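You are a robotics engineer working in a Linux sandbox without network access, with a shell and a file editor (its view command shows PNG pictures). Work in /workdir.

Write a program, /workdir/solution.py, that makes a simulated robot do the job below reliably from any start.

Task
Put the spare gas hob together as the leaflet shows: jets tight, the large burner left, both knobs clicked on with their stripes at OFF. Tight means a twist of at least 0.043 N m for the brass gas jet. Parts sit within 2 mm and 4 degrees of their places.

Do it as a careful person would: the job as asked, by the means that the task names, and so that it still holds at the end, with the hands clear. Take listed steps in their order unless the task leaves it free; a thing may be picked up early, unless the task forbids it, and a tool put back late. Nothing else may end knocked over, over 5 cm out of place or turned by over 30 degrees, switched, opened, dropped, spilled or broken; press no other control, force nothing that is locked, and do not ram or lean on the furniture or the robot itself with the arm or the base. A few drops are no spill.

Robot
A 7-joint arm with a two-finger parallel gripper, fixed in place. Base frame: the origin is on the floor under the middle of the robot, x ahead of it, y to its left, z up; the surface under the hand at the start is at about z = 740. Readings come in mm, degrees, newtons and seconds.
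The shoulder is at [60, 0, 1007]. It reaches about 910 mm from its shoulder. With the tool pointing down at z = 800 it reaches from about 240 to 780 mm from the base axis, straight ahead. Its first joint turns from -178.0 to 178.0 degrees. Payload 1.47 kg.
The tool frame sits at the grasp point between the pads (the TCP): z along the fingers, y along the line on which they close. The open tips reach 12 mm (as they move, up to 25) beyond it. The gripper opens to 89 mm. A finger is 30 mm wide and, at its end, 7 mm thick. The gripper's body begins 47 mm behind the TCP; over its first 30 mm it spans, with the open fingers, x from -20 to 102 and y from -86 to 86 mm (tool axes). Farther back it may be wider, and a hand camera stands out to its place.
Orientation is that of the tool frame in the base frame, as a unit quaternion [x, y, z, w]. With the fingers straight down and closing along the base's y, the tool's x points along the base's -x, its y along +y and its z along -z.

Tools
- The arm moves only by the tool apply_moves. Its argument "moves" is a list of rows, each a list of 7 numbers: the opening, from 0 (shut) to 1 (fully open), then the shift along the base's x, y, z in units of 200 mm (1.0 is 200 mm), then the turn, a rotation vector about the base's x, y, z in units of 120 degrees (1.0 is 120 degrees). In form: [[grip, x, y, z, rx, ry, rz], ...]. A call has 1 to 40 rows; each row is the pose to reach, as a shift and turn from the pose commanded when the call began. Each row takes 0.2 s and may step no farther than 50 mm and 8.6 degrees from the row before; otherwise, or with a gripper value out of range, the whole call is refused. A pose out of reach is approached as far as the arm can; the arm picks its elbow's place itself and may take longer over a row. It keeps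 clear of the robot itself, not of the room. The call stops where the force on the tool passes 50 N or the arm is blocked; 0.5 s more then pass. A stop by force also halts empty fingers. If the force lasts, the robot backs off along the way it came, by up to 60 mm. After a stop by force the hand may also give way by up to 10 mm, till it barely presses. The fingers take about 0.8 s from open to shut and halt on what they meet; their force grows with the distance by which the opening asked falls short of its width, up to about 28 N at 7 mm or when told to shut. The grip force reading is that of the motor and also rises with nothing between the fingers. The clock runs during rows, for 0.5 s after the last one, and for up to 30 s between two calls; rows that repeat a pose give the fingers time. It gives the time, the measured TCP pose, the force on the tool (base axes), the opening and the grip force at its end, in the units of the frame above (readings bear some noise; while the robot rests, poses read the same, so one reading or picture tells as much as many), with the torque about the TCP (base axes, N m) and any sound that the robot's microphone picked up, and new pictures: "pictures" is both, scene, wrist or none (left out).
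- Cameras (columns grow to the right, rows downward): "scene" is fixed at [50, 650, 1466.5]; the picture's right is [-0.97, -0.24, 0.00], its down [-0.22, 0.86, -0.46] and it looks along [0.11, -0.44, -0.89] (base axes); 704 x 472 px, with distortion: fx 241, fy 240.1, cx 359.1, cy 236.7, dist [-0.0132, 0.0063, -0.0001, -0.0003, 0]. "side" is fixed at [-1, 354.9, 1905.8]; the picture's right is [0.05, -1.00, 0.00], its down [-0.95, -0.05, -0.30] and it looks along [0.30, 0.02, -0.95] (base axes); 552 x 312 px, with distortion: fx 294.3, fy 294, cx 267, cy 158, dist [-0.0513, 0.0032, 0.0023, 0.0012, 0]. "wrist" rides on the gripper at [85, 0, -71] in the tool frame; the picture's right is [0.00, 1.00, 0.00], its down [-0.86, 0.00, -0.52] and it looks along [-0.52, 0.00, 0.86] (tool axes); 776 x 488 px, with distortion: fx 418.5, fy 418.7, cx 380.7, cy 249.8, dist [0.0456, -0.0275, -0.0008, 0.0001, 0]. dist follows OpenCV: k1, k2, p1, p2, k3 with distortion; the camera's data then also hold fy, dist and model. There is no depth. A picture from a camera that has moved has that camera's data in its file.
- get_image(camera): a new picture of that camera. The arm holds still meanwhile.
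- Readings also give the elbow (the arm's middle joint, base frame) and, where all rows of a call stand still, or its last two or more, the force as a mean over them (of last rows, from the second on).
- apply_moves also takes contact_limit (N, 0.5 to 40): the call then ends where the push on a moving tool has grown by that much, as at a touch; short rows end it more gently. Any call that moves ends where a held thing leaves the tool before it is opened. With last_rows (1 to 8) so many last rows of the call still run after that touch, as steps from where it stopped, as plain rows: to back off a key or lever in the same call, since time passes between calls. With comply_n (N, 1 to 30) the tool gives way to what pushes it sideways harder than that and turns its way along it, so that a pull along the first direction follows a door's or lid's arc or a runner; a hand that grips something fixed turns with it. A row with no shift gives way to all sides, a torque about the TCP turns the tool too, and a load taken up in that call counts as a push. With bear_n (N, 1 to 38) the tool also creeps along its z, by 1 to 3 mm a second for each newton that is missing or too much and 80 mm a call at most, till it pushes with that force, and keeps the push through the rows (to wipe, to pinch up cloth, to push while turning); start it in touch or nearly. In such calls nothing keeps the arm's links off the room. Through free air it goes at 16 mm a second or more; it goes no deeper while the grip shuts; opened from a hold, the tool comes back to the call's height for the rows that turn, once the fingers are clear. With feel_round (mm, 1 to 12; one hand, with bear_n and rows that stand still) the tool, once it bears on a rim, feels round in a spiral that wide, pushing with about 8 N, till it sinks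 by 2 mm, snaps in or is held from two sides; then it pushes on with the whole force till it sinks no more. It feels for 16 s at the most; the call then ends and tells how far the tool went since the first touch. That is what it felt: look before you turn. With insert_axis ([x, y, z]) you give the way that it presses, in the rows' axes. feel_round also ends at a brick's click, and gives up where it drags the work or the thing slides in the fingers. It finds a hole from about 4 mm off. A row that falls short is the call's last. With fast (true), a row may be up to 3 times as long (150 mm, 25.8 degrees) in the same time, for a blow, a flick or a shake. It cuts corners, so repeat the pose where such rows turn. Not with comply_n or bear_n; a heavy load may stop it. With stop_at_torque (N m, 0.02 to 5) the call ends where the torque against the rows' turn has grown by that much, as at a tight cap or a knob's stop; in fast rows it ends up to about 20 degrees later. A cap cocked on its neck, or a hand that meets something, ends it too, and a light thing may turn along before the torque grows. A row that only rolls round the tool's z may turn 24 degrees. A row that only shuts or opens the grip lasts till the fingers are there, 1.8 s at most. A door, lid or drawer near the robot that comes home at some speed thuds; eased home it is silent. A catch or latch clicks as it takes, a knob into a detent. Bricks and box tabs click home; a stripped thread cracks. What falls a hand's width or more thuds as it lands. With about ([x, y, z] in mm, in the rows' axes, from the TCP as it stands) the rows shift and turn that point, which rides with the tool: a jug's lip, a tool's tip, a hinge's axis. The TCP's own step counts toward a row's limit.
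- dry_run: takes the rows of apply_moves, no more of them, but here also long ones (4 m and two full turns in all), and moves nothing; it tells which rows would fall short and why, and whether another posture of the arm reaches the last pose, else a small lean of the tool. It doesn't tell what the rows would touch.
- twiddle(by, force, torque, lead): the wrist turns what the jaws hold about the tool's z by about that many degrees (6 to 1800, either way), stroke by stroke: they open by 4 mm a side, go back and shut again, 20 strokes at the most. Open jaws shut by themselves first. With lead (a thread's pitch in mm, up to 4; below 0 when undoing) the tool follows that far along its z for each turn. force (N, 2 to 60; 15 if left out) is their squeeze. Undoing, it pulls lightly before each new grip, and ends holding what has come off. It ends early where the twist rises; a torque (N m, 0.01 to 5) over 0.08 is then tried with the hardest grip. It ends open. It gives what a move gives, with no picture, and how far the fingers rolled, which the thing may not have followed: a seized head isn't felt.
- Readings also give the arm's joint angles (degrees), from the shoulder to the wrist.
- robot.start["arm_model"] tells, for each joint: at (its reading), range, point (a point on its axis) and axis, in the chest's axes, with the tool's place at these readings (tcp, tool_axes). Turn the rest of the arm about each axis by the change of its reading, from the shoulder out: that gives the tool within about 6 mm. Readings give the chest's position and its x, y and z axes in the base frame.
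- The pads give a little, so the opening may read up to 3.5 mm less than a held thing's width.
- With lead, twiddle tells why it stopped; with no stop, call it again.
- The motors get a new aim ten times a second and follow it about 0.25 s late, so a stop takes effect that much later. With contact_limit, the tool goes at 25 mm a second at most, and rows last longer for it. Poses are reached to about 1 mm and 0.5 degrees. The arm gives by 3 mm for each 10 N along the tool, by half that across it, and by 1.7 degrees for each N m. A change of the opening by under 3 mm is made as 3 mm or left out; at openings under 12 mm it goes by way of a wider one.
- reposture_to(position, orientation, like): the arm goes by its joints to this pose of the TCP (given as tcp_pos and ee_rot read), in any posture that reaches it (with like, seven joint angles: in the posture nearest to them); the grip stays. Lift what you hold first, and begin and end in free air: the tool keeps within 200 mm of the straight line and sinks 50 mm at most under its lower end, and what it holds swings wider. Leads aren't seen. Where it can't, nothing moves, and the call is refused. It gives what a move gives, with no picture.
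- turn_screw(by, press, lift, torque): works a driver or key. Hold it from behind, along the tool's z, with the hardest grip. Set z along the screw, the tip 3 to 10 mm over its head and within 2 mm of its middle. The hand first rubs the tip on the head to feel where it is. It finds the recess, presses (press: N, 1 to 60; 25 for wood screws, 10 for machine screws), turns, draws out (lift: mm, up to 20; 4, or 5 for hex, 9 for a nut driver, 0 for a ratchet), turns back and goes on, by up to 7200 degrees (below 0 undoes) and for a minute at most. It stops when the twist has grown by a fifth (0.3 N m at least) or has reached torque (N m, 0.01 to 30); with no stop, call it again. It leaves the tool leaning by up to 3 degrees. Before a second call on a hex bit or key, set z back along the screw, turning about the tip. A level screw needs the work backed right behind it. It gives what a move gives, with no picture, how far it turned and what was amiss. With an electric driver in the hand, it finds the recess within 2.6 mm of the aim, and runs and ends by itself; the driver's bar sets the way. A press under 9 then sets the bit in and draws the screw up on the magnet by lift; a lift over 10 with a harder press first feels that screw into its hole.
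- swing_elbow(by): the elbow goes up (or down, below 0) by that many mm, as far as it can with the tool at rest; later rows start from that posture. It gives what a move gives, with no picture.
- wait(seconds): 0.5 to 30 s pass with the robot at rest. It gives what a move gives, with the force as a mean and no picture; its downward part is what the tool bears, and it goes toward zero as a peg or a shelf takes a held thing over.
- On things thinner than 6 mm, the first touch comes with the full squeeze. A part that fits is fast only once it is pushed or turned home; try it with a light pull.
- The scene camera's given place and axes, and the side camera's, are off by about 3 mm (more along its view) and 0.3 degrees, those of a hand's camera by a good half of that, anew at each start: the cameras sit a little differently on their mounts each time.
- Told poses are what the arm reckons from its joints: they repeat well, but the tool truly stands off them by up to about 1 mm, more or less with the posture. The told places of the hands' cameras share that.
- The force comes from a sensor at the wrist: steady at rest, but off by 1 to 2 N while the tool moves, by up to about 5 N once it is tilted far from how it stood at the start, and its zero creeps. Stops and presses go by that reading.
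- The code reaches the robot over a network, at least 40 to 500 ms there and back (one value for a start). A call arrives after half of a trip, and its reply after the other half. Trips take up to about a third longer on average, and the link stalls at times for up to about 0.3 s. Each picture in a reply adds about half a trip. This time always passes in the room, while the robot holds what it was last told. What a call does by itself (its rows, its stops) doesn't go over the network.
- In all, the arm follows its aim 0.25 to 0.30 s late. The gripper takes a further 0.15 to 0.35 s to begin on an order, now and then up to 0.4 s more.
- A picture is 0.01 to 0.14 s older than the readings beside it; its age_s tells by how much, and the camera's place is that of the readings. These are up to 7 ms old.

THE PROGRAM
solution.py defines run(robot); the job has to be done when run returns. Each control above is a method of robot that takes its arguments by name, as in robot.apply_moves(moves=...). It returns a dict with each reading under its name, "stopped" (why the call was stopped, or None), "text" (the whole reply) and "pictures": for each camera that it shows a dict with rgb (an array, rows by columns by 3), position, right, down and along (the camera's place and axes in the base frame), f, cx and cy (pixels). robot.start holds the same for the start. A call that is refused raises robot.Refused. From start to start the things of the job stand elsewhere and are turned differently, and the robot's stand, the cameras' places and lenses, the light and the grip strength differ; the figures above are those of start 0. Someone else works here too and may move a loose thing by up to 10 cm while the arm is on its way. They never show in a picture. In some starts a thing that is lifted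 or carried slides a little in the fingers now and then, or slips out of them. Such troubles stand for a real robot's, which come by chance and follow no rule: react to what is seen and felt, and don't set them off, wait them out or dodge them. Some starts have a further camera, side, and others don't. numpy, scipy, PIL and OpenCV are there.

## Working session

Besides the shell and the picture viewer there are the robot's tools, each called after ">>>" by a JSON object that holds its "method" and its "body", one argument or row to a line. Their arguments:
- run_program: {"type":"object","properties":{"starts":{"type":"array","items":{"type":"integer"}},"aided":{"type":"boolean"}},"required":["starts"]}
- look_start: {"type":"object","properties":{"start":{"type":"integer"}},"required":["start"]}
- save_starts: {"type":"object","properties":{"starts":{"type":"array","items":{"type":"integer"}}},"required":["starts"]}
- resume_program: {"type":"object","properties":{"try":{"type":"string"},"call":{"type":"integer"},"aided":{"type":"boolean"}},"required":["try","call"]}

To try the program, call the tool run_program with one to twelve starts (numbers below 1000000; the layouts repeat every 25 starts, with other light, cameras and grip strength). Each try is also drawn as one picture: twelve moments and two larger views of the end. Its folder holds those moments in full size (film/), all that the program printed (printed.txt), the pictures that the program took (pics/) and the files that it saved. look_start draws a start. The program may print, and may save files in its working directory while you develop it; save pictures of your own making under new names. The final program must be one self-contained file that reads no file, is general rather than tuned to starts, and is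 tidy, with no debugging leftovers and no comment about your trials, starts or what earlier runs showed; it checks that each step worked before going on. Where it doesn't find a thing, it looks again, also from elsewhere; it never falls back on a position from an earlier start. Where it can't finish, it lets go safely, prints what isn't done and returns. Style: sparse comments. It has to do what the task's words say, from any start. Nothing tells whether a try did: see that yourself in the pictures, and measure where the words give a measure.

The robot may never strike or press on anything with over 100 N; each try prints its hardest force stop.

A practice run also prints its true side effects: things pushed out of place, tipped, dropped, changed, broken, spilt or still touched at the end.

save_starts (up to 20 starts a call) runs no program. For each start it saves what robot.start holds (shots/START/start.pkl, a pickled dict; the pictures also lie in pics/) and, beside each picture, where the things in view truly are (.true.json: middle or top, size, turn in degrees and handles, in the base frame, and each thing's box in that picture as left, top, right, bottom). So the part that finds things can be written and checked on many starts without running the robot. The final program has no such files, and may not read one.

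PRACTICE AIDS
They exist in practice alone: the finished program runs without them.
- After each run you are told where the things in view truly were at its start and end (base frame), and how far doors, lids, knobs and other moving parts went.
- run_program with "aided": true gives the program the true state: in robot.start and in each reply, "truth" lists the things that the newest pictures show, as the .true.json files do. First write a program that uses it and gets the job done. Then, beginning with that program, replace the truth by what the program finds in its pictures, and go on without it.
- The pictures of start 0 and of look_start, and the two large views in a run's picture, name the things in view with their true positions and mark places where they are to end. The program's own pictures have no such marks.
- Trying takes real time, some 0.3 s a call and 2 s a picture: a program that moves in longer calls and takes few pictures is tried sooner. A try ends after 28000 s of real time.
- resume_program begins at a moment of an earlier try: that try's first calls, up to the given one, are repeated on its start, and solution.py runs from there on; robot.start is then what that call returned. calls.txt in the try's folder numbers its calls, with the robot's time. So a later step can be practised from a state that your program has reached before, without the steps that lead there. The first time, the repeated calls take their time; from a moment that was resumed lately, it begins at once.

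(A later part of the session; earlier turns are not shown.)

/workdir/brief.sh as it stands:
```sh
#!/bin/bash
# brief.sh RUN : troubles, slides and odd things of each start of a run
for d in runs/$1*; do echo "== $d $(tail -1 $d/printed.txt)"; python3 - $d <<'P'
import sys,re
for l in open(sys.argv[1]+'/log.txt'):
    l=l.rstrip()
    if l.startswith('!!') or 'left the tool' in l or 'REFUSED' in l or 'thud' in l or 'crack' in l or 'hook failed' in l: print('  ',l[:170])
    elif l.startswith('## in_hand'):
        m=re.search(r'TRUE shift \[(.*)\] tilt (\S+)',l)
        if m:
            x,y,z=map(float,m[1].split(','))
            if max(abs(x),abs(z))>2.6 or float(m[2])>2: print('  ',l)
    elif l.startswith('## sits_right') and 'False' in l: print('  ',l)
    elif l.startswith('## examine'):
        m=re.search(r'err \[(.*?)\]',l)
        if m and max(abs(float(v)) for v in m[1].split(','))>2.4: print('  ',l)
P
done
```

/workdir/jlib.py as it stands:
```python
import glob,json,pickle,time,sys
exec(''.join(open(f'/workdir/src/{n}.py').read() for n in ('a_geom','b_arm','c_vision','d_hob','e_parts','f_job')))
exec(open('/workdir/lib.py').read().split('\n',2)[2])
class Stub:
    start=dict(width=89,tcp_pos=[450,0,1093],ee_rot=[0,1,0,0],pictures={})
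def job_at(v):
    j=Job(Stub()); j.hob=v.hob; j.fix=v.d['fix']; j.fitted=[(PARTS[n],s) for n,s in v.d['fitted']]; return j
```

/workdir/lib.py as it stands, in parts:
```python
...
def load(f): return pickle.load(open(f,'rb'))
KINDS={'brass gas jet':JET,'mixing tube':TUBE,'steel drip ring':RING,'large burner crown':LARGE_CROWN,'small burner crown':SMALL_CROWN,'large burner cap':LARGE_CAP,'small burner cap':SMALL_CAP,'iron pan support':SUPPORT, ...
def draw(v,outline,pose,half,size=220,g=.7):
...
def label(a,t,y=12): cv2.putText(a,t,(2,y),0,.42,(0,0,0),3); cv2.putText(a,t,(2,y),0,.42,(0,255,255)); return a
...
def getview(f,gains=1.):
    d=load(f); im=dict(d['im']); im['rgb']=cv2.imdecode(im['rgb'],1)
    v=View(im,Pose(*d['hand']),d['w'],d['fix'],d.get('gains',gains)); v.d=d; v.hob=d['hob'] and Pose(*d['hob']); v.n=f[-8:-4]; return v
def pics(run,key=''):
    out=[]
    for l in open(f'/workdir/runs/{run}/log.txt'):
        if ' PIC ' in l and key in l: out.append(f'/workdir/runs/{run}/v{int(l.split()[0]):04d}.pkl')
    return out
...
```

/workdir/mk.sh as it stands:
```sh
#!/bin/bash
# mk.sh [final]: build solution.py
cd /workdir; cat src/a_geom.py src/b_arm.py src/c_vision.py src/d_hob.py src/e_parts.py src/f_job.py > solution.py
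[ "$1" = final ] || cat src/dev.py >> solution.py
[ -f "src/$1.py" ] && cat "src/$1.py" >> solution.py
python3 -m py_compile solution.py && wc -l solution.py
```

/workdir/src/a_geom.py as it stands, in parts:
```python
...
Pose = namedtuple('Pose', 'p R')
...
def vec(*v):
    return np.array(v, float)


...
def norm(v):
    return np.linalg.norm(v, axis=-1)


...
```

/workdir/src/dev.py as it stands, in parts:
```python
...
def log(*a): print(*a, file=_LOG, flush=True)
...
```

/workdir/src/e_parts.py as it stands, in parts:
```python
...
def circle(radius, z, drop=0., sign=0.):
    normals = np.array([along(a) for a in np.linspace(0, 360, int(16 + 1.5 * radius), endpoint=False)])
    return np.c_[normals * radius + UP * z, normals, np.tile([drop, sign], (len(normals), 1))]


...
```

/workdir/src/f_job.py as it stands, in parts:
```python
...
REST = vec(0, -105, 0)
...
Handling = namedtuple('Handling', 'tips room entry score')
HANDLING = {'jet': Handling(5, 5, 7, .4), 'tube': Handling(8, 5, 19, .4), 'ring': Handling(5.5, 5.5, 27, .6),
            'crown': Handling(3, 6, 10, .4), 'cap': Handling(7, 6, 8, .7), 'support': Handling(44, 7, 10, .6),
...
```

```bash
cd /workdir && python3 - <<'E'
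import re,glob
for d in sorted(glob.glob('runs/019_*')+glob.glob('runs/02[012]_*')):
    L=[l for l in open(d+'/log.txt') if l.startswith('## in_hand')]
    out=[]
    for a,b in zip(L[::2],L[1::2]):
        ma,mb=[re.search(r'in_hand (.*?) shift.*TRUE shift \[(.*)\] tilt (\S+)',l) for l in (a,b)]
        if ma and mb:
            dz=float(mb[2].split(',')[2])-float(ma[2].split(',')[2]); dx=float(mb[2].split(',')[0])-float(ma[2].split(',')[0])
            if abs(dz)>1.5 or abs(dx)>1.8 or float(mb[3])>1: out.append(f"{ma[1].split()[-1]} dz{dz:.1f} dx{dx:.1f} t{mb[3]}")
    print(d[5:],len(L)//2,out)
E
grep -h -B3 "left the tool" runs/022_start3[24]/log.txt | grep -B3 "stopped in row" | cut -c1-200 | head -30; for s in 12 14 15 13 11 5; do python3 - <<E
import re
print($s, sorted(set(re.findall(r'grasp_force[^ ]* ([\d.]+)',open('/workdir/runs/021_start$s/calls.txt').read())))[-3:])
E
done; head -5 runs/021_start12/calls.txt | cut -c1-200
```

```text
019_start0 4 []
019_start10 14 []
019_start3 1 ['jet dz1.6 dx0.1 t0']
019_start4 14 ['support dz5.0 dx-16.3 t21']
020_start0 14 []
020_start2 14 []
020_start3 15 []
020_start5 9 ['ring dz2.1 dx-0.9 t0']
020_start6 13 []
020_start7 14 ['ring dz1.9 dx0.5 t1']
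020_start8 14 []
020_start9 14 ['ring dz1.6 dx-0.5 t1']
021_start108 14 []
021_start11 14 []
021_start12 18 ['tube dz14.3 dx-0.1 t0', 'ring dz9.6 dx-1.1 t5', 'support dz2.6 dx-0.5 t3']
021_start127 14 []
021_start13 14 ['ring dz1.6 dx-0.1 t0']
021_start14 16 ['ring dz6.2 dx0.7 t2', 'cap dz2.8 dx-0.4 t0']
021_start15 14 ['ring dz2.6 dx-0.4 t1']
021_start26 14 ['ring dz1.6 dx-0.3 t1']
021_start5 14 ['tube dz1.8 dx-1.6 t0', 'cap dz1.8 dx0.6 t0']
021_start54 14 ['cap dz2.1 dx-0.6 t1']
021_start6 13 ['ring dz1.8 dx-0.4 t0']
021_start85 14 ['ring dz2.0 dx-0.6 t0']
022_start25 16 ['ring dz1.6 dx0.9 t0']
022_start28 17 ['ring dz1.8 dx-1.5 t0', 'cap dz1.6 dx-0.6 t0']
022_start31 14 ['ring dz1.7 dx0.8 t0']
022_start32 18 ['cap dz-0.2 dx-0.3 t180', 'support dz2.9 dx-1.5 t3']
022_start34 18 ['tube dz2.2 dx0.0 t0', 'ring dz2.1 dx-1.2 t1']
022_start36 12 []
022_start37 9 ['ring dz1.8 dx0.4 t1', 'ring dz1.9 dx0.2 t1']
022_start39 12 ['cap dz0.4 dx0.5 t16', 'cap dz2.0 dx-1.0 t0']
1191 PIC _fit2.advance
1192 rise.go._send2 t 2109.4 [491.4, -241.4, 818.3] F [0.8, -0.1, 0.9] Mz -0.01 w 12.0 q [-36, 17, 6, 122, -2, 41, 131] 
1193 rise.go._send2 t 2110.6 [491.4, -241.7, 904.4] F [0.9, 0.2, 0.1] Mz -0.01 w 12.0 q [-35, 9, 6, 117, -1, 54, 130] 
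1194 travel.go._send2 t 2112.3 [507.2, -134.1, 904.1] F [1.2, 0.3, 0.8] Mz -0.01 w 0.0 q [-29, 4, 12, 123, -1, 53, 106] heard: thud stopped in row 5: the held thing left the tool
!! advance stopped in row 5: the held thing left the tool; the commanded pose is now the measured one
--
1125 rise.go._send2 t 1665.6 [632.4, 9.8, 934.2] F [0.1, -0.7, -3.5] Mz -0.02 w 8.0 q [4, 21, -3, 95, 1, 63, 5] 
1126 travel.go._send2 t 1667.9 [692.3, -302.6, 933.9] F [0.2, -1.0, -3.1] Mz -0.03 w 8.0 q [-24, 64, -5, 22, 4, 93, -34] out of reach, approached as far as the arm can: row 8 (row 8: the arm is stretc
1127 travel.go._send2 t 1668.7 [692.3, -302.8, 933.8] F [0.0, -0.8, -3.4] Mz -0.02 w 8.0 q [-25, 64, -4, 22, 4, 93, -34] out of reach, approached as far as the arm can: row 1 (row 1: the arm is stretc
1128 put_down.go._send2 t 1670.1 [692.6, -303.2, 829.4] F [-0.1, -1.0, 0.4] Mz -0.02 w 0.0 q [-25, 58, -1, 52, 1, 70, -33] stopped in row 3: the held thing left the tool
!! recover stopped in row 3: the held thing left the tool; the commanded pose is now the measured one
--
## is_fast False
1179 rise.go._send2 t 1801.9 [631.6, 6.3, 922.4] F [0.2, -0.8, -3.3] Mz -0.02 w 8.0 q [-7, 22, 9, 97, -4, 62, 3] 
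1180 rise.go._send2 t 1803.5 [631.7, 5.4, 935.4] F [0.0, -0.9, -3.6] Mz -0.03 w 8.0 q [-7, 21, 9, 95, -3, 64, 2] 
1181 travel.go._send2 t 1805.9 [687.0, -307.4, 934.9] F [0.4, -0.7, 0.6] Mz -0.02 w 0.0 q [-27, 60, 2, 31, -2, 89, -34] stopped in row 8: the held thing left the tool
!! recover stopped in row 8: the held thing left the tool; the commanded pose is now the measured one
12 []
14 []
15 []
13 []
11 []
5 []
1 3.7 s reposture_to
2 5.0 s apply_moves
3 5.1 s get_image
4 6.5 s apply_moves
5 6.5 s get_image
```

```bash
cd /workdir; cat > t20.py <<'E'
exec(open('jlib.py').read())
best={}
for d in sorted(glob.glob('runs/022_*')):
    for f in pics(d[5:]):
        D=load(f)
        for t in D['T']:
            if t['name'] in KINDS and t['tilt']>8 and 'jet' not in t['name'] and not D['held']:
                k=(d[5:],t['name'],tuple(np.round(np.array(t['centre'])/12)),round(t['tilt']/10))
                c=vec(*t['centre']); im=D['im']; q=(c-im['position']); z=q@im['along']; off=norm(q-z*np.array(im['along']))/z
                cost=norm(q)*(1+2*off*off)+300*(q@im['down']/z>.1)
                best.setdefault(k,[]).append((cost,f,t))
pickle.dump(best,open('strays.pkl','wb'))
ims=[]
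for k,l in best.items():
    cost,f,t=min(l,key=lambda a:a[0]); v=getview(f)
    a=draw(v,circle(.1,0),Pose(vec(*t['centre']),np.eye(3)),45 if 'ring' not in k[1] and 'supp' not in k[1] else 90,200)
    ims.append(label(label(a,k[0][9:]+' '+f[-8:-4]+' '+k[1].split()[-1]),f"tilt {t['tilt']} z{t['centre'][2]} yaw{t['yaw']}",195))
print(len(ims))
ims+=[ims[0]*0]*(-len(ims)%6)
cv2.imwrite('m.png',np.vstack([np.hstack(ims[i:i+6]) for i in range(0,len(ims),6)]))
E
python3 t20.py
```

```text
29
```

View /workdir/m.png

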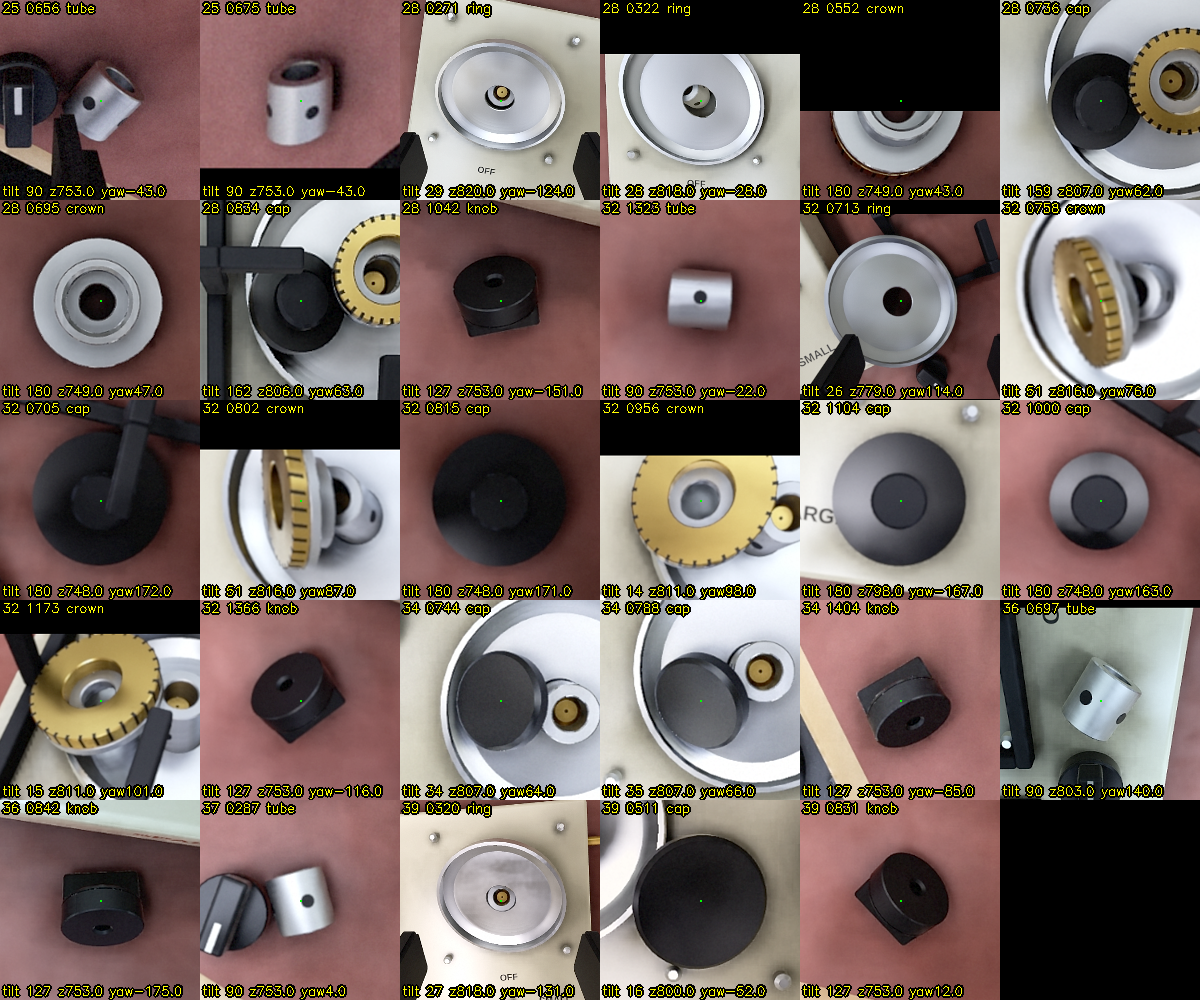

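```bash
cd /workdir && sed -i "s/'ring': Handling(5.5, 5.5, 27, .6)/'ring': Handling(6.8, 5.5, 27, .6)/" src/f_job.py && grep -n "'ring': Handling" src/f_job.py && ./mk.sh
```

```text
13:HANDLING = {'jet': Handling(5, 5, 7, .4), 'tube': Handling(8, 5, 19, .4), 'ring': Handling(6.8, 5.5, 27, .6),
1339 solution.py
```

>>> {"method": "run_program", "body": {
  "starts": [12,6,50,51,52,53,57,59,60,61,63,65],
  "aided": true
}}

```text
start 12: the program ran to its end; ended at 1011 s after 604 calls; force stops 1, the hardest at 50 N; side effects: none; picture: runs/023_start12/film.png
truly, at the start (base frame, mm): spare gas hob middle [442.0, 477.0, 770.0], turned -43.0 degrees; mixing tube middle [181.0, 439.0, 753.0], turned 137.0 degrees; steel drip ring middle [605.0, 206.0, 747.0], turned -52.0 degrees; large burner crown middle [678.0, 11.0, 749.0], turned 63.0 degrees; large burner cap middle [588.0, 60.0, 748.0], turned 58.0 degrees; iron pan support middle [770.0, 324.0, 768.0], turned 8.0 degrees; mixing tube middle [244.0, 419.0, 753.0], turned 140.0 degrees; steel drip ring middle [183.0, 603.0, 747.0], turned -49.0 degrees; small burner crown middle [75.0, 745.0, 749.0], turned 114.0 degrees; small burner cap middle [51.0, 658.0, 748.0], turned 174.0 degrees; iron pan support middle [257.0, 788.0, 768.0], turned 176.0 degrees; brass gas jet middle [389.0, 300.0, 747.0], turned -80.0 degrees; black gas knob middle [420.0, 234.0, 753.0], turned -23.0 degrees; brass gas jet middle [327.0, 304.0, 747.0], turned -20.0 degrees; black gas knob middle [127.0, 496.0, 753.0], turned 147.0 degrees
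truly, at the end (base frame, mm): spare gas hob middle [442.0, 477.0, 770.0], turned -43.0 degrees; mixing tube middle [390.0, 567.0, 803.0], turned 142.0 degrees; steel drip ring middle [519.0, 446.0, 797.0], turned -27.0 degrees; large burner crown middle [390.0, 568.0, 817.0], turned 137.0 degrees; large burner cap middle [391.0, 568.0, 828.0], turned 110.0 degrees; iron pan support middle [520.0, 446.0, 818.0], turned 47.0 degrees; mixing tube middle [519.0, 447.0, 803.0], turned 155.0 degrees; steel drip ring middle [390.0, 568.0, 797.0], turned -68.0 degrees; small burner crown middle [519.0, 446.0, 817.0], turned 64.0 degrees; small burner cap middle [518.0, 446.0, 828.0], turned 130.0 degrees; iron pan support middle [390.0, 567.0, 818.0], turned 137.0 degrees; brass gas jet middle [391.0, 567.0, 799.0], turned 133.0 degrees; black gas knob middle [438.0, 360.0, 805.0], turned -43.0 degrees; brass gas jet middle [519.0, 446.0, 799.0], turned -67.0 degrees; black gas knob middle [310.0, 481.0, 805.0], turned -43.0 degrees; gas hob leaflet middle [669.0, 697.0, 873.0], turned -47.0 degrees
stopped in row 1: the held thing left the tool; the commanded pose is now the measured one; trying again
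stopped in row 4: the held thing left the tool; the commanded pose is now the measured one; trying again
stopped in row 2: the force on the tool passed its limit at 50 N (the readings are from after the stop); the commanded pose is now the measured one; trying again
the mixing tube has slid in the fingers; trying again
stopped in row 1: the held thing left the tool; the commanded pose is now the measured one; trying again
the small cap does not go down on its seat; trying again
calls 604 pictures 139 time 1011.0

start 6: the program ran to its end; ended at 901 s after 466 calls; force stops 0; side effects: none; picture: runs/023_start6/film.png
truly, at the start (base frame, mm): spare gas hob middle [507.0, 449.0, 770.0], turned -45.0 degrees; mixing tube middle [326.0, 279.0, 753.0], turned -161.0 degrees; steel drip ring middle [560.0, 88.0, 747.0], turned 135.0 degrees; large burner crown middle [596.0, 197.0, 749.0], turned 44.0 degrees; large burner cap middle [665.0, -18.0, 748.0], turned -36.0 degrees; iron pan support middle [783.0, 173.0, 768.0], turned -74.0 degrees; mixing tube middle [270.0, 445.0, 753.0], turned 68.0 degrees; steel drip ring middle [138.0, 550.0, 747.0], turned 68.0 degrees; small burner crown middle [168.0, 724.0, 749.0], turned -131.0 degrees; small burner cap middle [292.0, 592.0, 748.0], turned 70.0 degrees; iron pan support middle [348.0, 787.0, 768.0], turned -24.0 degrees; brass gas jet middle [369.0, 250.0, 747.0], turned -33.0 degrees; black gas knob middle [486.0, 158.0, 753.0], turned 142.0 degrees; brass gas jet middle [441.0, 245.0, 747.0], turned -26.0 degrees; black gas knob middle [313.0, 366.0, 753.0], turned -94.0 degrees; gas hob leaflet middle [718.0, 611.0, 873.0], turned -40.0 degrees
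truly, at the end (base frame, mm): spare gas hob middle [507.0, 448.0, 770.0], turned -45.0 degrees; mixing tube middle [583.0, 416.0, 803.0], turned -166.0 degrees; steel drip ring middle [583.0, 417.0, 797.0], turned 164.0 degrees; large burner crown middle [458.0, 540.0, 817.0], turned 76.0 degrees; large burner cap middle [459.0, 540.0, 828.0], turned 4.0 degrees; iron pan support middle [584.0, 415.0, 818.0], turned -45.0 degrees; mixing tube middle [458.0, 539.0, 803.0], turned 57.0 degrees; steel drip ring middle [459.0, 540.0, 797.0], turned 40.0 degrees; small burner crown middle [583.0, 415.0, 817.0], turned -174.0 degrees; small burner cap middle [583.0, 415.0, 828.0], turned 40.0 degrees; iron pan support middle [458.0, 540.0, 818.0], turned -45.0 degrees; brass gas jet middle [583.0, 415.0, 799.0], turned 147.0 degrees; black gas knob middle [500.0, 332.0, 805.0], turned -45.0 degrees; brass gas jet middle [458.0, 539.0, 799.0], turned 132.0 degrees; black gas knob middle [375.0, 456.0, 805.0], turned -45.0 degrees; gas hob leaflet middle [718.0, 611.0, 873.0], turned -40.0 degrees
calls 466 pictures 111 time 901.3

start 50: the program ran to its end; ended at 850 s after 472 calls; force stops 0; side effects: none; picture: runs/023_start50/film.png
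truly, at the start (base frame, mm): spare gas hob middle [446.0, 379.0, 770.0], turned -41.0 degrees; mixing tube middle [379.0, 59.0, 753.0], turned 15.0 degrees; steel drip ring middle [503.0, 19.0, 747.0], turned -51.0 degrees; large burner crown middle [747.0, -91.0, 749.0], turned -121.0 degrees; large burner cap middle [595.0, -91.0, 748.0], turned 120.0 degrees; iron pan support middle [729.0, 128.0, 768.0], turned 43.0 degrees; mixing tube middle [237.0, 305.0, 753.0], turned 19.0 degrees; steel drip ring middle [142.0, 535.0, 747.0], turned 25.0 degrees; small burner crown middle [-55.0, 605.0, 749.0], turned -161.0 degrees; small burner cap middle [84.0, 729.0, 748.0], turned 126.0 degrees; iron pan support middle [293.0, 674.0, 768.0], turned 26.0 degrees; brass gas jet middle [376.0, 163.0, 747.0], turned -146.0 degrees; black gas knob middle [419.0, 128.0, 753.0], turned -39.0 degrees; brass gas jet middle [333.0, 189.0, 747.0], turned 119.0 degrees; black gas knob middle [132.0, 337.0, 753.0], turned -11.0 degrees
truly, at the end (base frame, mm): spare gas hob middle [446.0, 379.0, 770.0], turned -41.0 degrees; mixing tube middle [523.0, 351.0, 803.0], turned 23.0 degrees; steel drip ring middle [524.0, 351.0, 797.0], turned -15.0 degrees; large burner crown middle [392.0, 468.0, 817.0], turned -58.0 degrees; large burner cap middle [392.0, 468.0, 828.0], turned 154.0 degrees; iron pan support middle [524.0, 352.0, 818.0], turned 49.0 degrees; mixing tube middle [392.0, 468.0, 803.0], turned 15.0 degrees; steel drip ring middle [392.0, 467.0, 797.0], turned -2.0 degrees; small burner crown middle [523.0, 350.0, 817.0], turned 134.0 degrees; small burner cap middle [522.0, 350.0, 828.0], turned 74.0 degrees; iron pan support middle [391.0, 467.0, 818.0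], turned 49.0 degrees; black gas knob middle [446.0, 263.0, 805.0], turned -41.0 degrees; black gas knob middle [314.0, 378.0, 805.0], turned -41.0 degrees; gas hob leaflet middle [713.0, 520.0, 873.0], turned -45.0 degrees
calls 472 pictures 107 time 850.4

start 51: the program ran to its end; ended at 903 s after 516 calls; force stops 0; side effects: none; picture: runs/023_start51/film.png
truly, at the start (base frame, mm): spare gas hob middle [424.0, 423.0, 770.0], turned -45.0 degrees; mixing tube middle [257.0, 330.0, 753.0], turned -179.0 degrees; steel drip ring middle [566.0, 147.0, 747.0], turned -39.0 degrees; large burner crown middle [670.0, -52.0, 749.0], turned -146.0 degrees; large burner cap middle [589.0, -1.0, 748.0], turned -32.0 degrees; iron pan support middle [752.0, 221.0, 768.0], turned -32.0 degrees; mixing tube middle [13.0, 651.0, 753.0], turned -105.0 degrees; steel drip ring middle [95.0, 584.0, 747.0], turned -45.0 degrees; small burner crown middle [-58.0, 665.0, 749.0], turned -144.0 degrees; small burner cap middle [25.0, 486.0, 748.0], turned -44.0 degrees; iron pan support middle [207.0, 728.0, 768.0], turned 13.0 degrees; brass gas jet middle [308.0, 304.0, 747.0], turned 24.0 degrees; black gas knob middle [370.0, 196.0, 753.0], turned 120.0 degrees; brass gas jet middle [432.0, 195.0, 747.0], turned -134.0 degrees; black gas knob middle [139.0, 406.0, 753.0], turned 143.0 degrees
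truly, at the end (base frame, mm): spare gas hob middle [424.0, 422.0, 770.0], turned -45.0 degrees; mixing tube middle [500.0, 389.0, 803.0], turned 164.0 degrees; steel drip ring middle [500.0, 388.0, 797.0], turned -13.0 degrees; large burner crown middle [376.0, 514.0, 817.0], turned -79.0 degrees; large burner cap middle [376.0, 514.0, 828.0], turned 40.0 degrees; iron pan support middle [500.0, 390.0, 818.0], turned -45.0 degrees; mixing tube middle [375.0, 514.0, 803.0], turned -137.0 degrees; steel drip ring middle [375.0, 514.0, 797.0], turned -68.0 degrees; small burner crown middle [500.0, 389.0, 817.0], turned 158.0 degrees; small burner cap middle [500.0, 389.0, 828.0], turned -52.0 degrees; iron pan support middle [375.0, 514.0, 818.0], turned -45.0 degrees; black gas knob middle [417.0, 306.0, 805.0], turned -45.0 degrees; black gas knob middle [292.0, 430.0, 805.0], turned -45.0 degrees; gas hob leaflet middle [644.0, 639.0, 873.0], turned -47.0 degrees
the large cap has slid in the fingers; trying again
the large cap has slid in the fingers; trying again
calls 516 pictures 121 time 902.8

start 52: the program ran to its end; ended at 884 s after 498 calls; force stops 0; side effects: none; picture: runs/023_start52/film.png
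truly, at the start (base frame, mm): spare gas hob middle [526.0, 422.0, 770.0], turned -45.0 degrees; mixing tube middle [317.0, 298.0, 753.0], turned 3.0 degrees; steel drip ring middle [622.0, 79.0, 747.0], turned 6.0 degrees; large burner crown middle [746.0, -1.0, 749.0], turned 103.0 degrees; large burner cap middle [674.0, -62.0, 748.0], turned -133.0 degrees; iron pan support middle [834.0, 186.0, 768.0], turned -80.0 degrees; mixing tube middle [367.0, 352.0, 753.0], turned 38.0 degrees; steel drip ring middle [188.0, 488.0, 747.0], turned 50.0 degrees; small burner crown middle [153.0, 602.0, 749.0], turned -82.0 degrees; small burner cap middle [152.0, 795.0, 748.0], turned -29.0 degrees; iron pan support middle [321.0, 630.0, 768.0], turned -39.0 degrees; brass gas jet middle [417.0, 248.0, 747.0], turned -10.0 degrees; black gas knob middle [453.0, 197.0, 753.0], turned 117.0 degrees; brass gas jet middle [397.0, 323.0, 747.0], turned 11.0 degrees; black gas knob middle [291.0, 419.0, 753.0], turned -25.0 degrees
truly, at the end (base frame, mm): spare gas hob middle [526.0, 422.0, 770.0], turned -45.0 degrees; mixing tube middle [602.0, 389.0, 803.0], turned -10.0 degrees; steel drip ring middle [602.0, 388.0, 797.0], turned 34.0 degrees; large burner crown middle [478.0, 513.0, 817.0], turned 154.0 degrees; large burner cap middle [479.0, 514.0, 828.0], turned -122.0 degrees; iron pan support middle [603.0, 389.0, 818.0], turned -45.0 degrees; mixing tube middle [477.0, 513.0, 803.0], turned 40.0 degrees; steel drip ring middle [477.0, 513.0, 797.0], turned 27.0 degrees; small burner crown middle [602.0, 389.0, 817.0], turned -128.0 degrees; small burner cap middle [603.0, 389.0, 828.0], turned -69.0 degrees; iron pan support middle [478.0, 513.0, 818.0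], turned -45.0 degrees; brass gas jet middle [602.0, 389.0, 799.0], turned 121.0 degrees; black gas knob middle [519.0, 305.0, 805.0], turned -45.0 degrees; brass gas jet middle [477.0, 513.0, 799.0], turned 154.0 degrees; black gas knob middle [394.0, 429.0, 805.0], turned -45.0 degrees; gas hob leaflet middle [680.0, 662.0, 873.0], turned -48.0 degrees
the small cap has slid in the fingers; trying again
calls 498 pictures 125 time 884.1

start 53: the program ran to its end; ended at 853 s after 512 calls; force stops 0; side effects: none; picture: runs/023_start53/film.png
truly, at the start (base frame, mm): spare gas hob middle [723.0, 84.0, 770.0], turned -86.0 degrees; mixing tube middle [443.0, -69.0, 753.0], turned -12.0 degrees; steel drip ring middle [491.0, -257.0, 747.0], turned 131.0 degrees; large burner crown middle [781.0, -407.0, 749.0], turned -142.0 degrees; large burner cap middle [560.0, -486.0, 748.0], turned -79.0 degrees; iron pan support middle [685.0, -225.0, 768.0], turned -98.0 degrees; mixing tube middle [552.0, 120.0, 753.0], turned 37.0 degrees; steel drip ring middle [552.0, 391.0, 747.0], turned -80.0 degrees; small burner crown middle [591.0, 524.0, 749.0], turned 53.0 degrees; small burner cap middle [503.0, 547.0, 748.0], turned 23.0 degrees; iron pan support middle [736.0, 446.0, 768.0], turned 80.0 degrees; brass gas jet middle [501.0, -41.0, 747.0], turned 94.0 degrees; black gas knob middle [538.0, -95.0, 753.0], turned -77.0 degrees; brass gas jet middle [508.0, 49.0, 747.0], turned -141.0 degrees; black gas knob middle [504.0, 227.0, 753.0], turned -4.0 degrees
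truly, at the end (base frame, mm): 
stopped in row 7: the held thing left the tool; the commanded pose is now the measured one; trying again
the large cap is no longer where it was; trying again
stopped in row 2: the held thing left the tool; the commanded pose is now the measured one; trying again
the small cap is not to be found
Not done: the right small cap
Not done: the left pan support
Not done: the right pan support
Not done: the left knob
Not done: the right knob
calls 512 pictures 133 time 852.7

start 57: the program ran to its end; ended at 805 s after 432 calls; force stops 0; side effects: none; picture: runs/023_start57/film.png
truly, at the start (base frame, mm): spare gas hob middle [665.0, -50.0, 770.0], turned -92.0 degrees; mixing tube middle [441.0, -138.0, 753.0], turned 46.0 degrees; steel drip ring middle [450.0, -341.0, 747.0], turned 91.0 degrees; large burner crown middle [429.0, -537.0, 749.0], turned 88.0 degrees; large burner cap middle [659.0, -510.0, 748.0], turned -54.0 degrees; iron pan support middle [636.0, -345.0, 768.0], turned -97.0 degrees; mixing tube middle [430.0, -254.0, 753.0], turned 2.0 degrees; steel drip ring middle [482.0, 267.0, 747.0], turned -92.0 degrees; small burner crown middle [531.0, 468.0, 749.0], turned -64.0 degrees; small burner cap middle [453.0, 513.0, 748.0], turned 125.0 degrees; iron pan support middle [694.0, 273.0, 768.0], turned 2.0 degrees; brass gas jet middle [496.0, -137.0, 747.0], turned -27.0 degrees; black gas knob middle [492.0, -242.0, 753.0], turned 112.0 degrees; brass gas jet middle [493.0, 7.0, 747.0], turned -78.0 degrees; black gas knob middle [486.0, 88.0, 753.0], turned -134.0 degrees
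truly, at the end (base frame, mm): spare gas hob middle [665.0, -50.0, 770.0], turned -92.0 degrees; mixing tube middle [698.0, 48.0, 803.0], turned 69.0 degrees; steel drip ring middle [693.0, -129.0, 797.0], turned 122.0 degrees; large burner crown middle [698.0, 48.0, 817.0], turned 88.0 degrees; large burner cap middle [698.0, 48.0, 828.0], turned -9.0 degrees; iron pan support middle [693.0, -128.0, 818.0], turned -91.0 degrees; mixing tube middle [693.0, -129.0, 803.0], turned 2.0 degrees; steel drip ring middle [699.0, 48.0, 797.0], turned -121.0 degrees; small burner crown middle [693.0, -128.0, 817.0], turned -120.0 degrees; small burner cap middle [693.0, -128.0, 828.0], turned 76.0 degrees; iron pan support middle [697.0, 48.0, 818.0], turned -2.0 degrees; black gas knob middle [575.0, -125.0, 805.0], turned -92.0 degrees; black gas knob middle [580.0, 51.0, 805.0], turned -92.0 degrees; gas hob leaflet middle [946.0, -50.0, 873.0], turned -94.0 degrees
calls 432 pictures 102 time 804.9

start 59: the program ran to its end; ended at 1019 s after 598 calls; force stops 0; side effects: none; picture: runs/023_start59/film.png
truly, at the start (base frame, mm): spare gas hob middle [649.0, 87.0, 770.0], turned -95.0 degrees; mixing tube middle [413.0, -43.0, 753.0], turned -109.0 degrees; steel drip ring middle [473.0, -236.0, 747.0], turned -88.0 degrees; large burner crown middle [589.0, -294.0, 749.0], turned -23.0 degrees; large burner cap middle [471.0, -365.0, 748.0], turned 27.0 degrees; iron pan support middle [738.0, -308.0, 768.0], turned 98.0 degrees; mixing tube middle [438.0, 74.0, 753.0], turned 118.0 degrees; steel drip ring middle [513.0, 402.0, 747.0], turned -15.0 degrees; small burner crown middle [525.0, 587.0, 749.0], turned 151.0 degrees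; small burner cap middle [438.0, 564.0, 748.0], turned 85.0 degrees; iron pan support middle [709.0, 429.0, 768.0], turned -65.0 degrees; brass gas jet middle [419.0, 13.0, 747.0], turned -37.0 degrees; black gas knob middle [443.0, -128.0, 753.0], turned -100.0 degrees; brass gas jet middle [487.0, 141.0, 747.0], turned 159.0 degrees; black gas knob middle [455.0, 198.0, 753.0], turned 174.0 degrees
truly, at the end (base frame, mm): spare gas hob middle [649.0, 87.0, 770.0], turned -95.0 degrees; mixing tube middle [672.0, 8.0, 803.0], turned -84.0 degrees; steel drip ring middle [671.0, 7.0, 797.0], turned -54.0 degrees; large burner crown middle [687.0, 184.0, 817.0], turned 8.0 degrees; large burner cap middle [688.0, 184.0, 828.0], turned 86.0 degrees; iron pan support middle [673.0, 9.0, 818.0], turned 85.0 degrees; mixing tube middle [687.0, 183.0, 803.0], turned 122.0 degrees; steel drip ring middle [687.0, 183.0, 797.0], turned -39.0 degrees; small burner crown middle [673.0, 8.0, 817.0], turned 102.0 degrees; small burner cap middle [673.0, 8.0, 828.0], turned 78.0 degrees; iron pan support middle [687.0, 184.0, 818.0], turned -95.0 degrees; black gas knob middle [555.0, 18.0, 805.0], turned -94.0 degrees; black gas knob middle [569.0, 193.0, 805.0], turned -95.0 degrees; gas hob leaflet middle [937.0, 136.0, 873.0], turned -93.0 degrees
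the fingers did not get the large crown; trying again
the knob does not go down on its seat; trying again
calls 598 pictures 147 time 1018.7

start 60: the program ran to its end; ended at 1005 s after 567 calls; force stops 0; side effects: none; picture: runs/023_start60/film.png
truly, at the start (base frame, mm): spare gas hob middle [479.0, -387.0, 770.0], turned -135.0 degrees; mixing tube middle [258.0, -543.0, 753.0], turned -123.0 degrees; steel drip ring middle [143.0, -453.0, 747.0], turned 111.0 degrees; large burner crown middle [179.0, -781.0, 749.0], turned 135.0 degrees; large burner cap middle [15.0, -619.0, 748.0], turned 61.0 degrees; iron pan support middle [312.0, -696.0, 768.0], turned -32.0 degrees; mixing tube middle [705.0, -254.0, 753.0], turned -5.0 degrees; steel drip ring middle [552.0, -58.0, 747.0], turned -135.0 degrees; small burner crown middle [637.0, 13.0, 749.0], turned -168.0 degrees; small burner cap middle [696.0, 125.0, 748.0], turned 150.0 degrees; iron pan support middle [792.0, -118.0, 768.0], turned -17.0 degrees; brass gas jet middle [225.0, -279.0, 747.0], turned 1.0 degrees; black gas knob middle [266.0, -359.0, 753.0], turned -158.0 degrees; brass gas jet middle [315.0, -295.0, 747.0], turned -63.0 degrees; black gas knob middle [343.0, -230.0, 753.0], turned 41.0 degrees
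truly, at the end (base frame, mm): spare gas hob middle [479.0, -387.0, 770.0], turned -135.0 degrees; mixing tube middle [570.0, -340.0, 803.0], turned -79.0 degrees; steel drip ring middle [446.0, -463.0, 797.0], turned 141.0 degrees; large burner crown middle [569.0, -340.0, 817.0], turned -170.0 degrees; large burner cap middle [569.0, -339.0, 828.0], turned 114.0 degrees; iron pan support middle [445.0, -463.0, 818.0], turned -45.0 degrees; mixing tube middle [445.0, -463.0, 803.0], turned -34.0 degrees; steel drip ring middle [570.0, -339.0, 797.0], turned -150.0 degrees; small burner crown middle [445.0, -464.0, 817.0], turned 130.0 degrees; small burner cap middle [445.0, -464.0, 828.0], turned 105.0 degrees; iron pan support middle [570.0, -339.0, 818.0], turned -46.0 degrees; black gas knob middle [362.0, -379.0, 805.0], turned -136.0 degrees; black gas knob middle [487.0, -255.0, 805.0], turned -135.0 degrees; gas hob leaflet middle [696.0, -581.0, 873.0], turned -139.0 degrees
the drip ring has slid in the fingers; trying again
the drip ring has slid in the fingers; trying again
stopped in row 1: the held thing left the tool; the commanded pose is now the measured one; trying again
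the small crown has slid in the fingers; trying again
calls 567 pictures 137 time 1004.5

start 61: the program ran to its end; ended at 900 s after 513 calls; force stops 0; side effects: none; picture: runs/023_start61/film.png
truly, at the start (base frame, mm): spare gas hob middle [631.0, 76.0, 770.0], turned -96.0 degrees; mixing tube middle [436.0, -135.0, 753.0], turned 45.0 degrees; steel drip ring middle [482.0, -248.0, 747.0], turned -74.0 degrees; large burner crown middle [533.0, -392.0, 749.0], turned 147.0 degrees; large burner cap middle [404.0, -397.0, 748.0], turned -64.0 degrees; iron pan support middle [763.0, -270.0, 768.0], turned -77.0 degrees; mixing tube middle [510.0, 329.0, 753.0], turned -87.0 degrees; steel drip ring middle [509.0, 426.0, 747.0], turned 90.0 degrees; small burner crown middle [509.0, 555.0, 749.0], turned 14.0 degrees; small burner cap middle [407.0, 615.0, 748.0], turned -151.0 degrees; iron pan support middle [747.0, 488.0, 768.0], turned -40.0 degrees; brass gas jet middle [431.0, 243.0, 747.0], turned -73.0 degrees; black gas knob middle [390.0, 11.0, 753.0], turned 47.0 degrees; brass gas jet middle [463.0, 125.0, 747.0], turned 140.0 degrees; black gas knob middle [433.0, 321.0, 753.0], turned 137.0 degrees
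truly, at the end (base frame, mm): spare gas hob middle [631.0, 76.0, 770.0], turned -96.0 degrees; mixing tube middle [653.0, -4.0, 803.0], turned 63.0 degrees; steel drip ring middle [653.0, -4.0, 797.0], turned -43.0 degrees; large burner crown middle [672.0, 172.0, 817.0], turned -157.0 degrees; large burner cap middle [672.0, 171.0, 828.0], turned -15.0 degrees; iron pan support middle [653.0, -3.0, 818.0], turned -96.0 degrees; mixing tube middle [672.0, 171.0, 803.0], turned -108.0 degrees; steel drip ring middle [672.0, 171.0, 797.0], turned 62.0 degrees; small burner crown middle [653.0, -3.0, 817.0], turned -38.0 degrees; small burner cap middle [652.0, -3.0, 828.0], turned 163.0 degrees; iron pan support middle [671.0, 172.0, 818.0], turned -96.0 degrees; brass gas jet middle [671.0, 171.0, 799.0], turned 79.0 degrees; black gas knob middle [535.0, 9.0, 805.0], turned -96.0 degrees; brass gas jet middle [652.0, -4.0, 799.0], turned 36.0 degrees; black gas knob middle [554.0, 184.0, 805.0], turned -96.0 degrees; gas hob leaflet middle [910.0, 99.0, 873.0], turned -89.0 degrees
the jet is no longer where it was; trying again
calls 513 pictures 127 time 900.4

start 63: the program ran to its end; ended at 961 s after 515 calls; force stops 0; side effects: none; picture: runs/023_start63/film.png
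truly, at the start (base frame, mm): spare gas hob middle [652.0, 7.0, 770.0], turned -90.0 degrees; mixing tube middle [476.0, 76.0, 753.0], turned 67.0 degrees; steel drip ring middle [525.0, -283.0, 747.0], turned 113.0 degrees; large burner crown middle [722.0, -491.0, 749.0], turned 73.0 degrees; large burner cap middle [509.0, -418.0, 748.0], turned -29.0 degrees; iron pan support middle [724.0, -311.0, 768.0], turned -177.0 degrees; mixing tube middle [497.0, -27.0, 753.0], turned -49.0 degrees; steel drip ring middle [452.0, 310.0, 747.0], turned 161.0 degrees; small burner crown middle [688.0, 256.0, 749.0], turned -90.0 degrees; small burner cap middle [566.0, 282.0, 748.0], turned 171.0 degrees; iron pan support middle [797.0, 427.0, 768.0], turned 29.0 degrees; brass gas jet middle [426.0, 121.0, 747.0], turned 172.0 degrees; black gas knob middle [490.0, -97.0, 753.0], turned 12.0 degrees; brass gas jet middle [491.0, 189.0, 747.0], turned -176.0 degrees; black gas knob middle [423.0, 196.0, 753.0], turned -125.0 degrees
truly, at the end (base frame, mm): spare gas hob middle [652.0, 7.0, 770.0], turned -90.0 degrees; mixing tube middle [682.0, -70.0, 803.0], turned 49.0 degrees; steel drip ring middle [682.0, -69.0, 797.0], turned 136.0 degrees; large burner crown middle [683.0, 106.0, 817.0], turned 119.0 degrees; large burner cap middle [682.0, 106.0, 828.0], turned 24.0 degrees; iron pan support middle [682.0, -70.0, 818.0], turned 179.0 degrees; mixing tube middle [682.0, 106.0, 803.0], turned -47.0 degrees; steel drip ring middle [683.0, 105.0, 797.0], turned 133.0 degrees; small burner crown middle [682.0, -70.0, 817.0], turned -119.0 degrees; small burner cap middle [682.0, -70.0, 828.0], turned 136.0 degrees; iron pan support middle [682.0, 107.0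, 818.0], turned 0.0 degrees; brass gas jet middle [682.0, -70.0, 799.0], turned -25.0 degrees; black gas knob middle [564.0, -70.0, 805.0], turned -90.0 degrees; brass gas jet middle [682.0, 106.0, 799.0], turned 88.0 degrees; black gas knob middle [564.0, 106.0, 805.0], turned -90.0 degrees; gas hob leaflet middle [952.0, 95.0, 873.0], turned -90.0 degrees
stopped in row 10: the held thing left the tool; the commanded pose is now the measured one; trying again
the fingers met something beside the jet; trying again
the fingers met something beside the jet; trying again
the jet has slid in the fingers; trying again
stopped in row 1: the held thing left the tool; the commanded pose is now the measured one; trying again
the knob does not go down on its seat; trying again
calls 515 pictures 128 time 961.2

start 65: the program ran to its end; ended at 946 s after 537 calls; force stops 0; side effects: none; picture: runs/023_start65/film.png
truly, at the start (base frame, mm): spare gas hob middle [674.0, 111.0, 770.0], turned -94.0 degrees; mixing tube middle [509.0, -2.0, 753.0], turned 5.0 degrees; steel drip ring middle [469.0, -168.0, 747.0], turned -96.0 degrees; large burner crown middle [584.0, -261.0, 749.0], turned 142.0 degrees; large burner cap middle [483.0, -325.0, 748.0], turned -133.0 degrees; iron pan support middle [721.0, -254.0, 768.0], turned -94.0 degrees; mixing tube middle [468.0, 183.0, 753.0], turned -177.0 degrees; steel drip ring middle [520.0, 459.0, 747.0], turned 37.0 degrees; small burner crown middle [581.0, 584.0, 749.0], turned -84.0 degrees; small burner cap middle [451.0, 631.0, 748.0], turned 76.0 degrees; iron pan support middle [777.0, 479.0, 768.0], turned -47.0 degrees; brass gas jet middle [460.0, 40.0, 747.0], turned 86.0 degrees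; black gas knob middle [444.0, -26.0, 753.0], turned -105.0 degrees; brass gas jet middle [400.0, 132.0, 747.0], turned 24.0 degrees; black gas knob middle [485.0, 310.0, 753.0], turned 34.0 degrees
truly, at the end (base frame, mm): spare gas hob middle [674.0, 111.0, 770.0], turned -94.0 degrees; mixing tube middle [697.0, 32.0, 803.0], turned 12.0 degrees; steel drip ring middle [696.0, 32.0, 797.0], turned -73.0 degrees; large burner crown middle [709.0, 167.0, 812.0], turned -169.0 degrees; large burner cap middle [711.0, 207.0, 824.0], turned -74.0 degrees; iron pan support middle [698.0, 32.0, 818.0], turned -94.0 degrees; mixing tube middle [711.0, 207.0, 803.0], turned -176.0 degrees; steel drip ring middle [711.0, 206.0, 797.0], turned 11.0 degrees; small burner crown middle [697.0, 33.0, 817.0], turned -130.0 degrees; small burner cap middle [698.0, 32.0, 828.0], turned 36.0 degrees; iron pan support middle [715.0, 201.0, 822.0], turned -98.0 degrees; brass gas jet middle [697.0, 32.0, 799.0], turned -29.0 degrees; black gas knob middle [580.0, 41.0, 805.0], turned -95.0 degrees; brass gas jet middle [711.0, 207.0, 799.0], turned 102.0 degrees; black gas knob middle [594.0, 216.0, 805.0], turned -95.0 degrees; gas hob leaflet middle [941.0, 54.0, 873.0], turned -85.0 degrees
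stopped in row 1: the held thing left the tool; the commanded pose is now the measured one; trying again
the knob has slid in the fingers; trying again
calls 537 pictures 131 time 945.7
```

```bash
cd /workdir; ./brief.sh 023 | grep -v "!! advance stopped" | cut -c1-190
```

```text
== runs/023_start12 calls 604 pictures 139 time 1011.0
   145 advance.tip_jet.go t 272.8 [399.3, 415.7, 840.0] F [-0.4, 0.2, 2.0] Mz -0.01 w 0.0 q [16, 43, 15, 97, 53, 81, -138] stopped in row 1: the held thing left the tool
   236 carry.travel.go t 466.3 [377.6, 431.8, 868.3] F [0.9, 0.7, 0.5] Mz 0.0 w 0.0 q [28, 21, 28, 109, -12, 53, 6] heard: thud stopped in row 4: the held thing left the too
   !! advance the mixing tube has slid in the fingers
   371 travel.rise.go t 633.0 [677.4, 11.0, 809.6] F [0.6, 0.9, 0.4] Mz -0.01 w 0.0 q [8, 39, -9, 90, 7, 52, -5] stops so far: 1, the hardest at 50 N stopped in row 1: the h
   ## in_hand small cap shift [2.8, 0.1, 0.0] tilt 4.2 share 0.85 TRUE shift [0.2, 1.2, 3.2] tilt 0
   !! advance the small cap does not go down on its seat
== runs/023_start50 calls 472 pictures 107 time 850.4
== runs/023_start51 calls 516 pictures 121 time 902.8
   ## in_hand large cap shift [-0.4, -0.5, -0.0] tilt -8.5 share 0.26 TRUE shift [-0.6, -0.4, 5.0] tilt 0
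   !! advance the large cap has slid in the fingers
   ## in_hand large cap shift [2.5, 0.2, 0.0] tilt 2.9 share 0.59 TRUE shift [0.3, 0.0, 3.3] tilt 0
   !! advance the large cap has slid in the fingers
== runs/023_start52 calls 498 pictures 125 time 884.1
   !! advance the small cap has slid in the fingers
== runs/023_start53 calls 512 pictures 133 time 852.7
   193 carry.travel.go t 425.3 [633.8, -20.8, 868.0] F [0.1, -0.3, -0.2] Mz 0.02 w 0.0 q [-33, 31, 37, 99, -22, 58, 45] stopped in row 7: the held thing left the tool
   !! advance the large cap is no longer where it was
   366 travel.rise.go t 672.8 [501.4, 547.1, 884.0] F [0.1, -0.3, -0.1] Mz 0.02 w 16.3 q [46, 59, 13, 42, -11, 80, 19] heard: thud stopped in row 2: the held thing left the 
   !! advance the small cap is not to be found
== runs/023_start57 calls 432 pictures 102 time 804.9
== runs/023_start59 calls 598 pictures 147 time 1018.7
   !! advance the fingers did not get the large crown
   ## in_hand knob shift [4.2, 0.1, 0.0] tilt 1.9 share 0.91 TRUE shift [-0.3, 0.3, 4.3] tilt 1
   !! advance the knob does not go down on its seat
== runs/023_start6 calls 466 pictures 111 time 901.3
== runs/023_start60 calls 567 pictures 137 time 1004.5
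   ## examine jet at [118.0, -282.0, -50.0] -> [216.5, -281.8, 747.0] up 0 err [0.5, -2.5, 0.0] true tilt 90 yaw 1.0 mine -178.0
   ## in_hand drip ring shift [0.5, -0.3, -0.0] tilt -0.2 share 0.25 TRUE shift [0.4, 0.6, 8.6] tilt 2
   !! advance the drip ring has slid in the fingers
   !! advance the drip ring has slid in the fingers
   368 travel.rise.go t 690.1 [637.8, 13.0, 815.1] F [-0.2, -0.4, 0.0] Mz 0.01 w 30.0 q [-2, 31, 4, 101, -3, 48, 2] stopped in row 1: the held thing left the tool
   ## in_hand small crown shift [2.9, 0.7, -0.0] tilt 2.6 share 0.87 TRUE shift [-1.0, 0.2, 3.1] tilt 1
   !! advance the small crown has slid in the fingers
== runs/023_start61 calls 513 pictures 127 time 900.4
   !! advance the jet is no longer where it was
== runs/023_start63 calls 515 pictures 128 time 961.2
   104 carry.travel.go t 225.4 [555.1, 33.0, 846.4] F [-0.4, 0.1, -0.2] Mz -0.01 w 0.0 q [6, 14, -2, 120, 1, 46, 82] stopped in row 10: the held thing left the tool
   !! advance the fingers met something beside the jet
   !! advance the fingers met something beside the jet
   !! advance the jet has slid in the fingers
   394 travel.rise.go t 737.3 [599.2, 406.5, 848.4] F [-0.4, 0.0, -0.3] Mz -0.01 w 0.0 q [32, 49, 8, 65, -7, 66, 12] stopped in row 1: the held thing left the tool
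   ## in_hand knob shift [3.6, 0.3, 0.0] tilt 2.6 share 0.91 TRUE shift [-1.3, -0.0, 3.0] tilt 1
   !! advance the knob does not go down on its seat
== runs/023_start65 calls 537 pictures 131 time 945.7
   136 advance.tip_jet.go t 271.0 [595.5, 106.6, 840.3] F [-0.9, -0.9, -0.8] Mz -0.11 w 0.0 q [-33, 39, 26, 108, 59, 66, -137] stopped in row 1: the held thing left the tool
   ## in_hand knob shift [-0.0, 0.0, -0.0] tilt 0.0 share 0.00 TRUE shift [-0.2, -0.5, 5.3] tilt 0
   !! advance the knob has slid in the fingers
```

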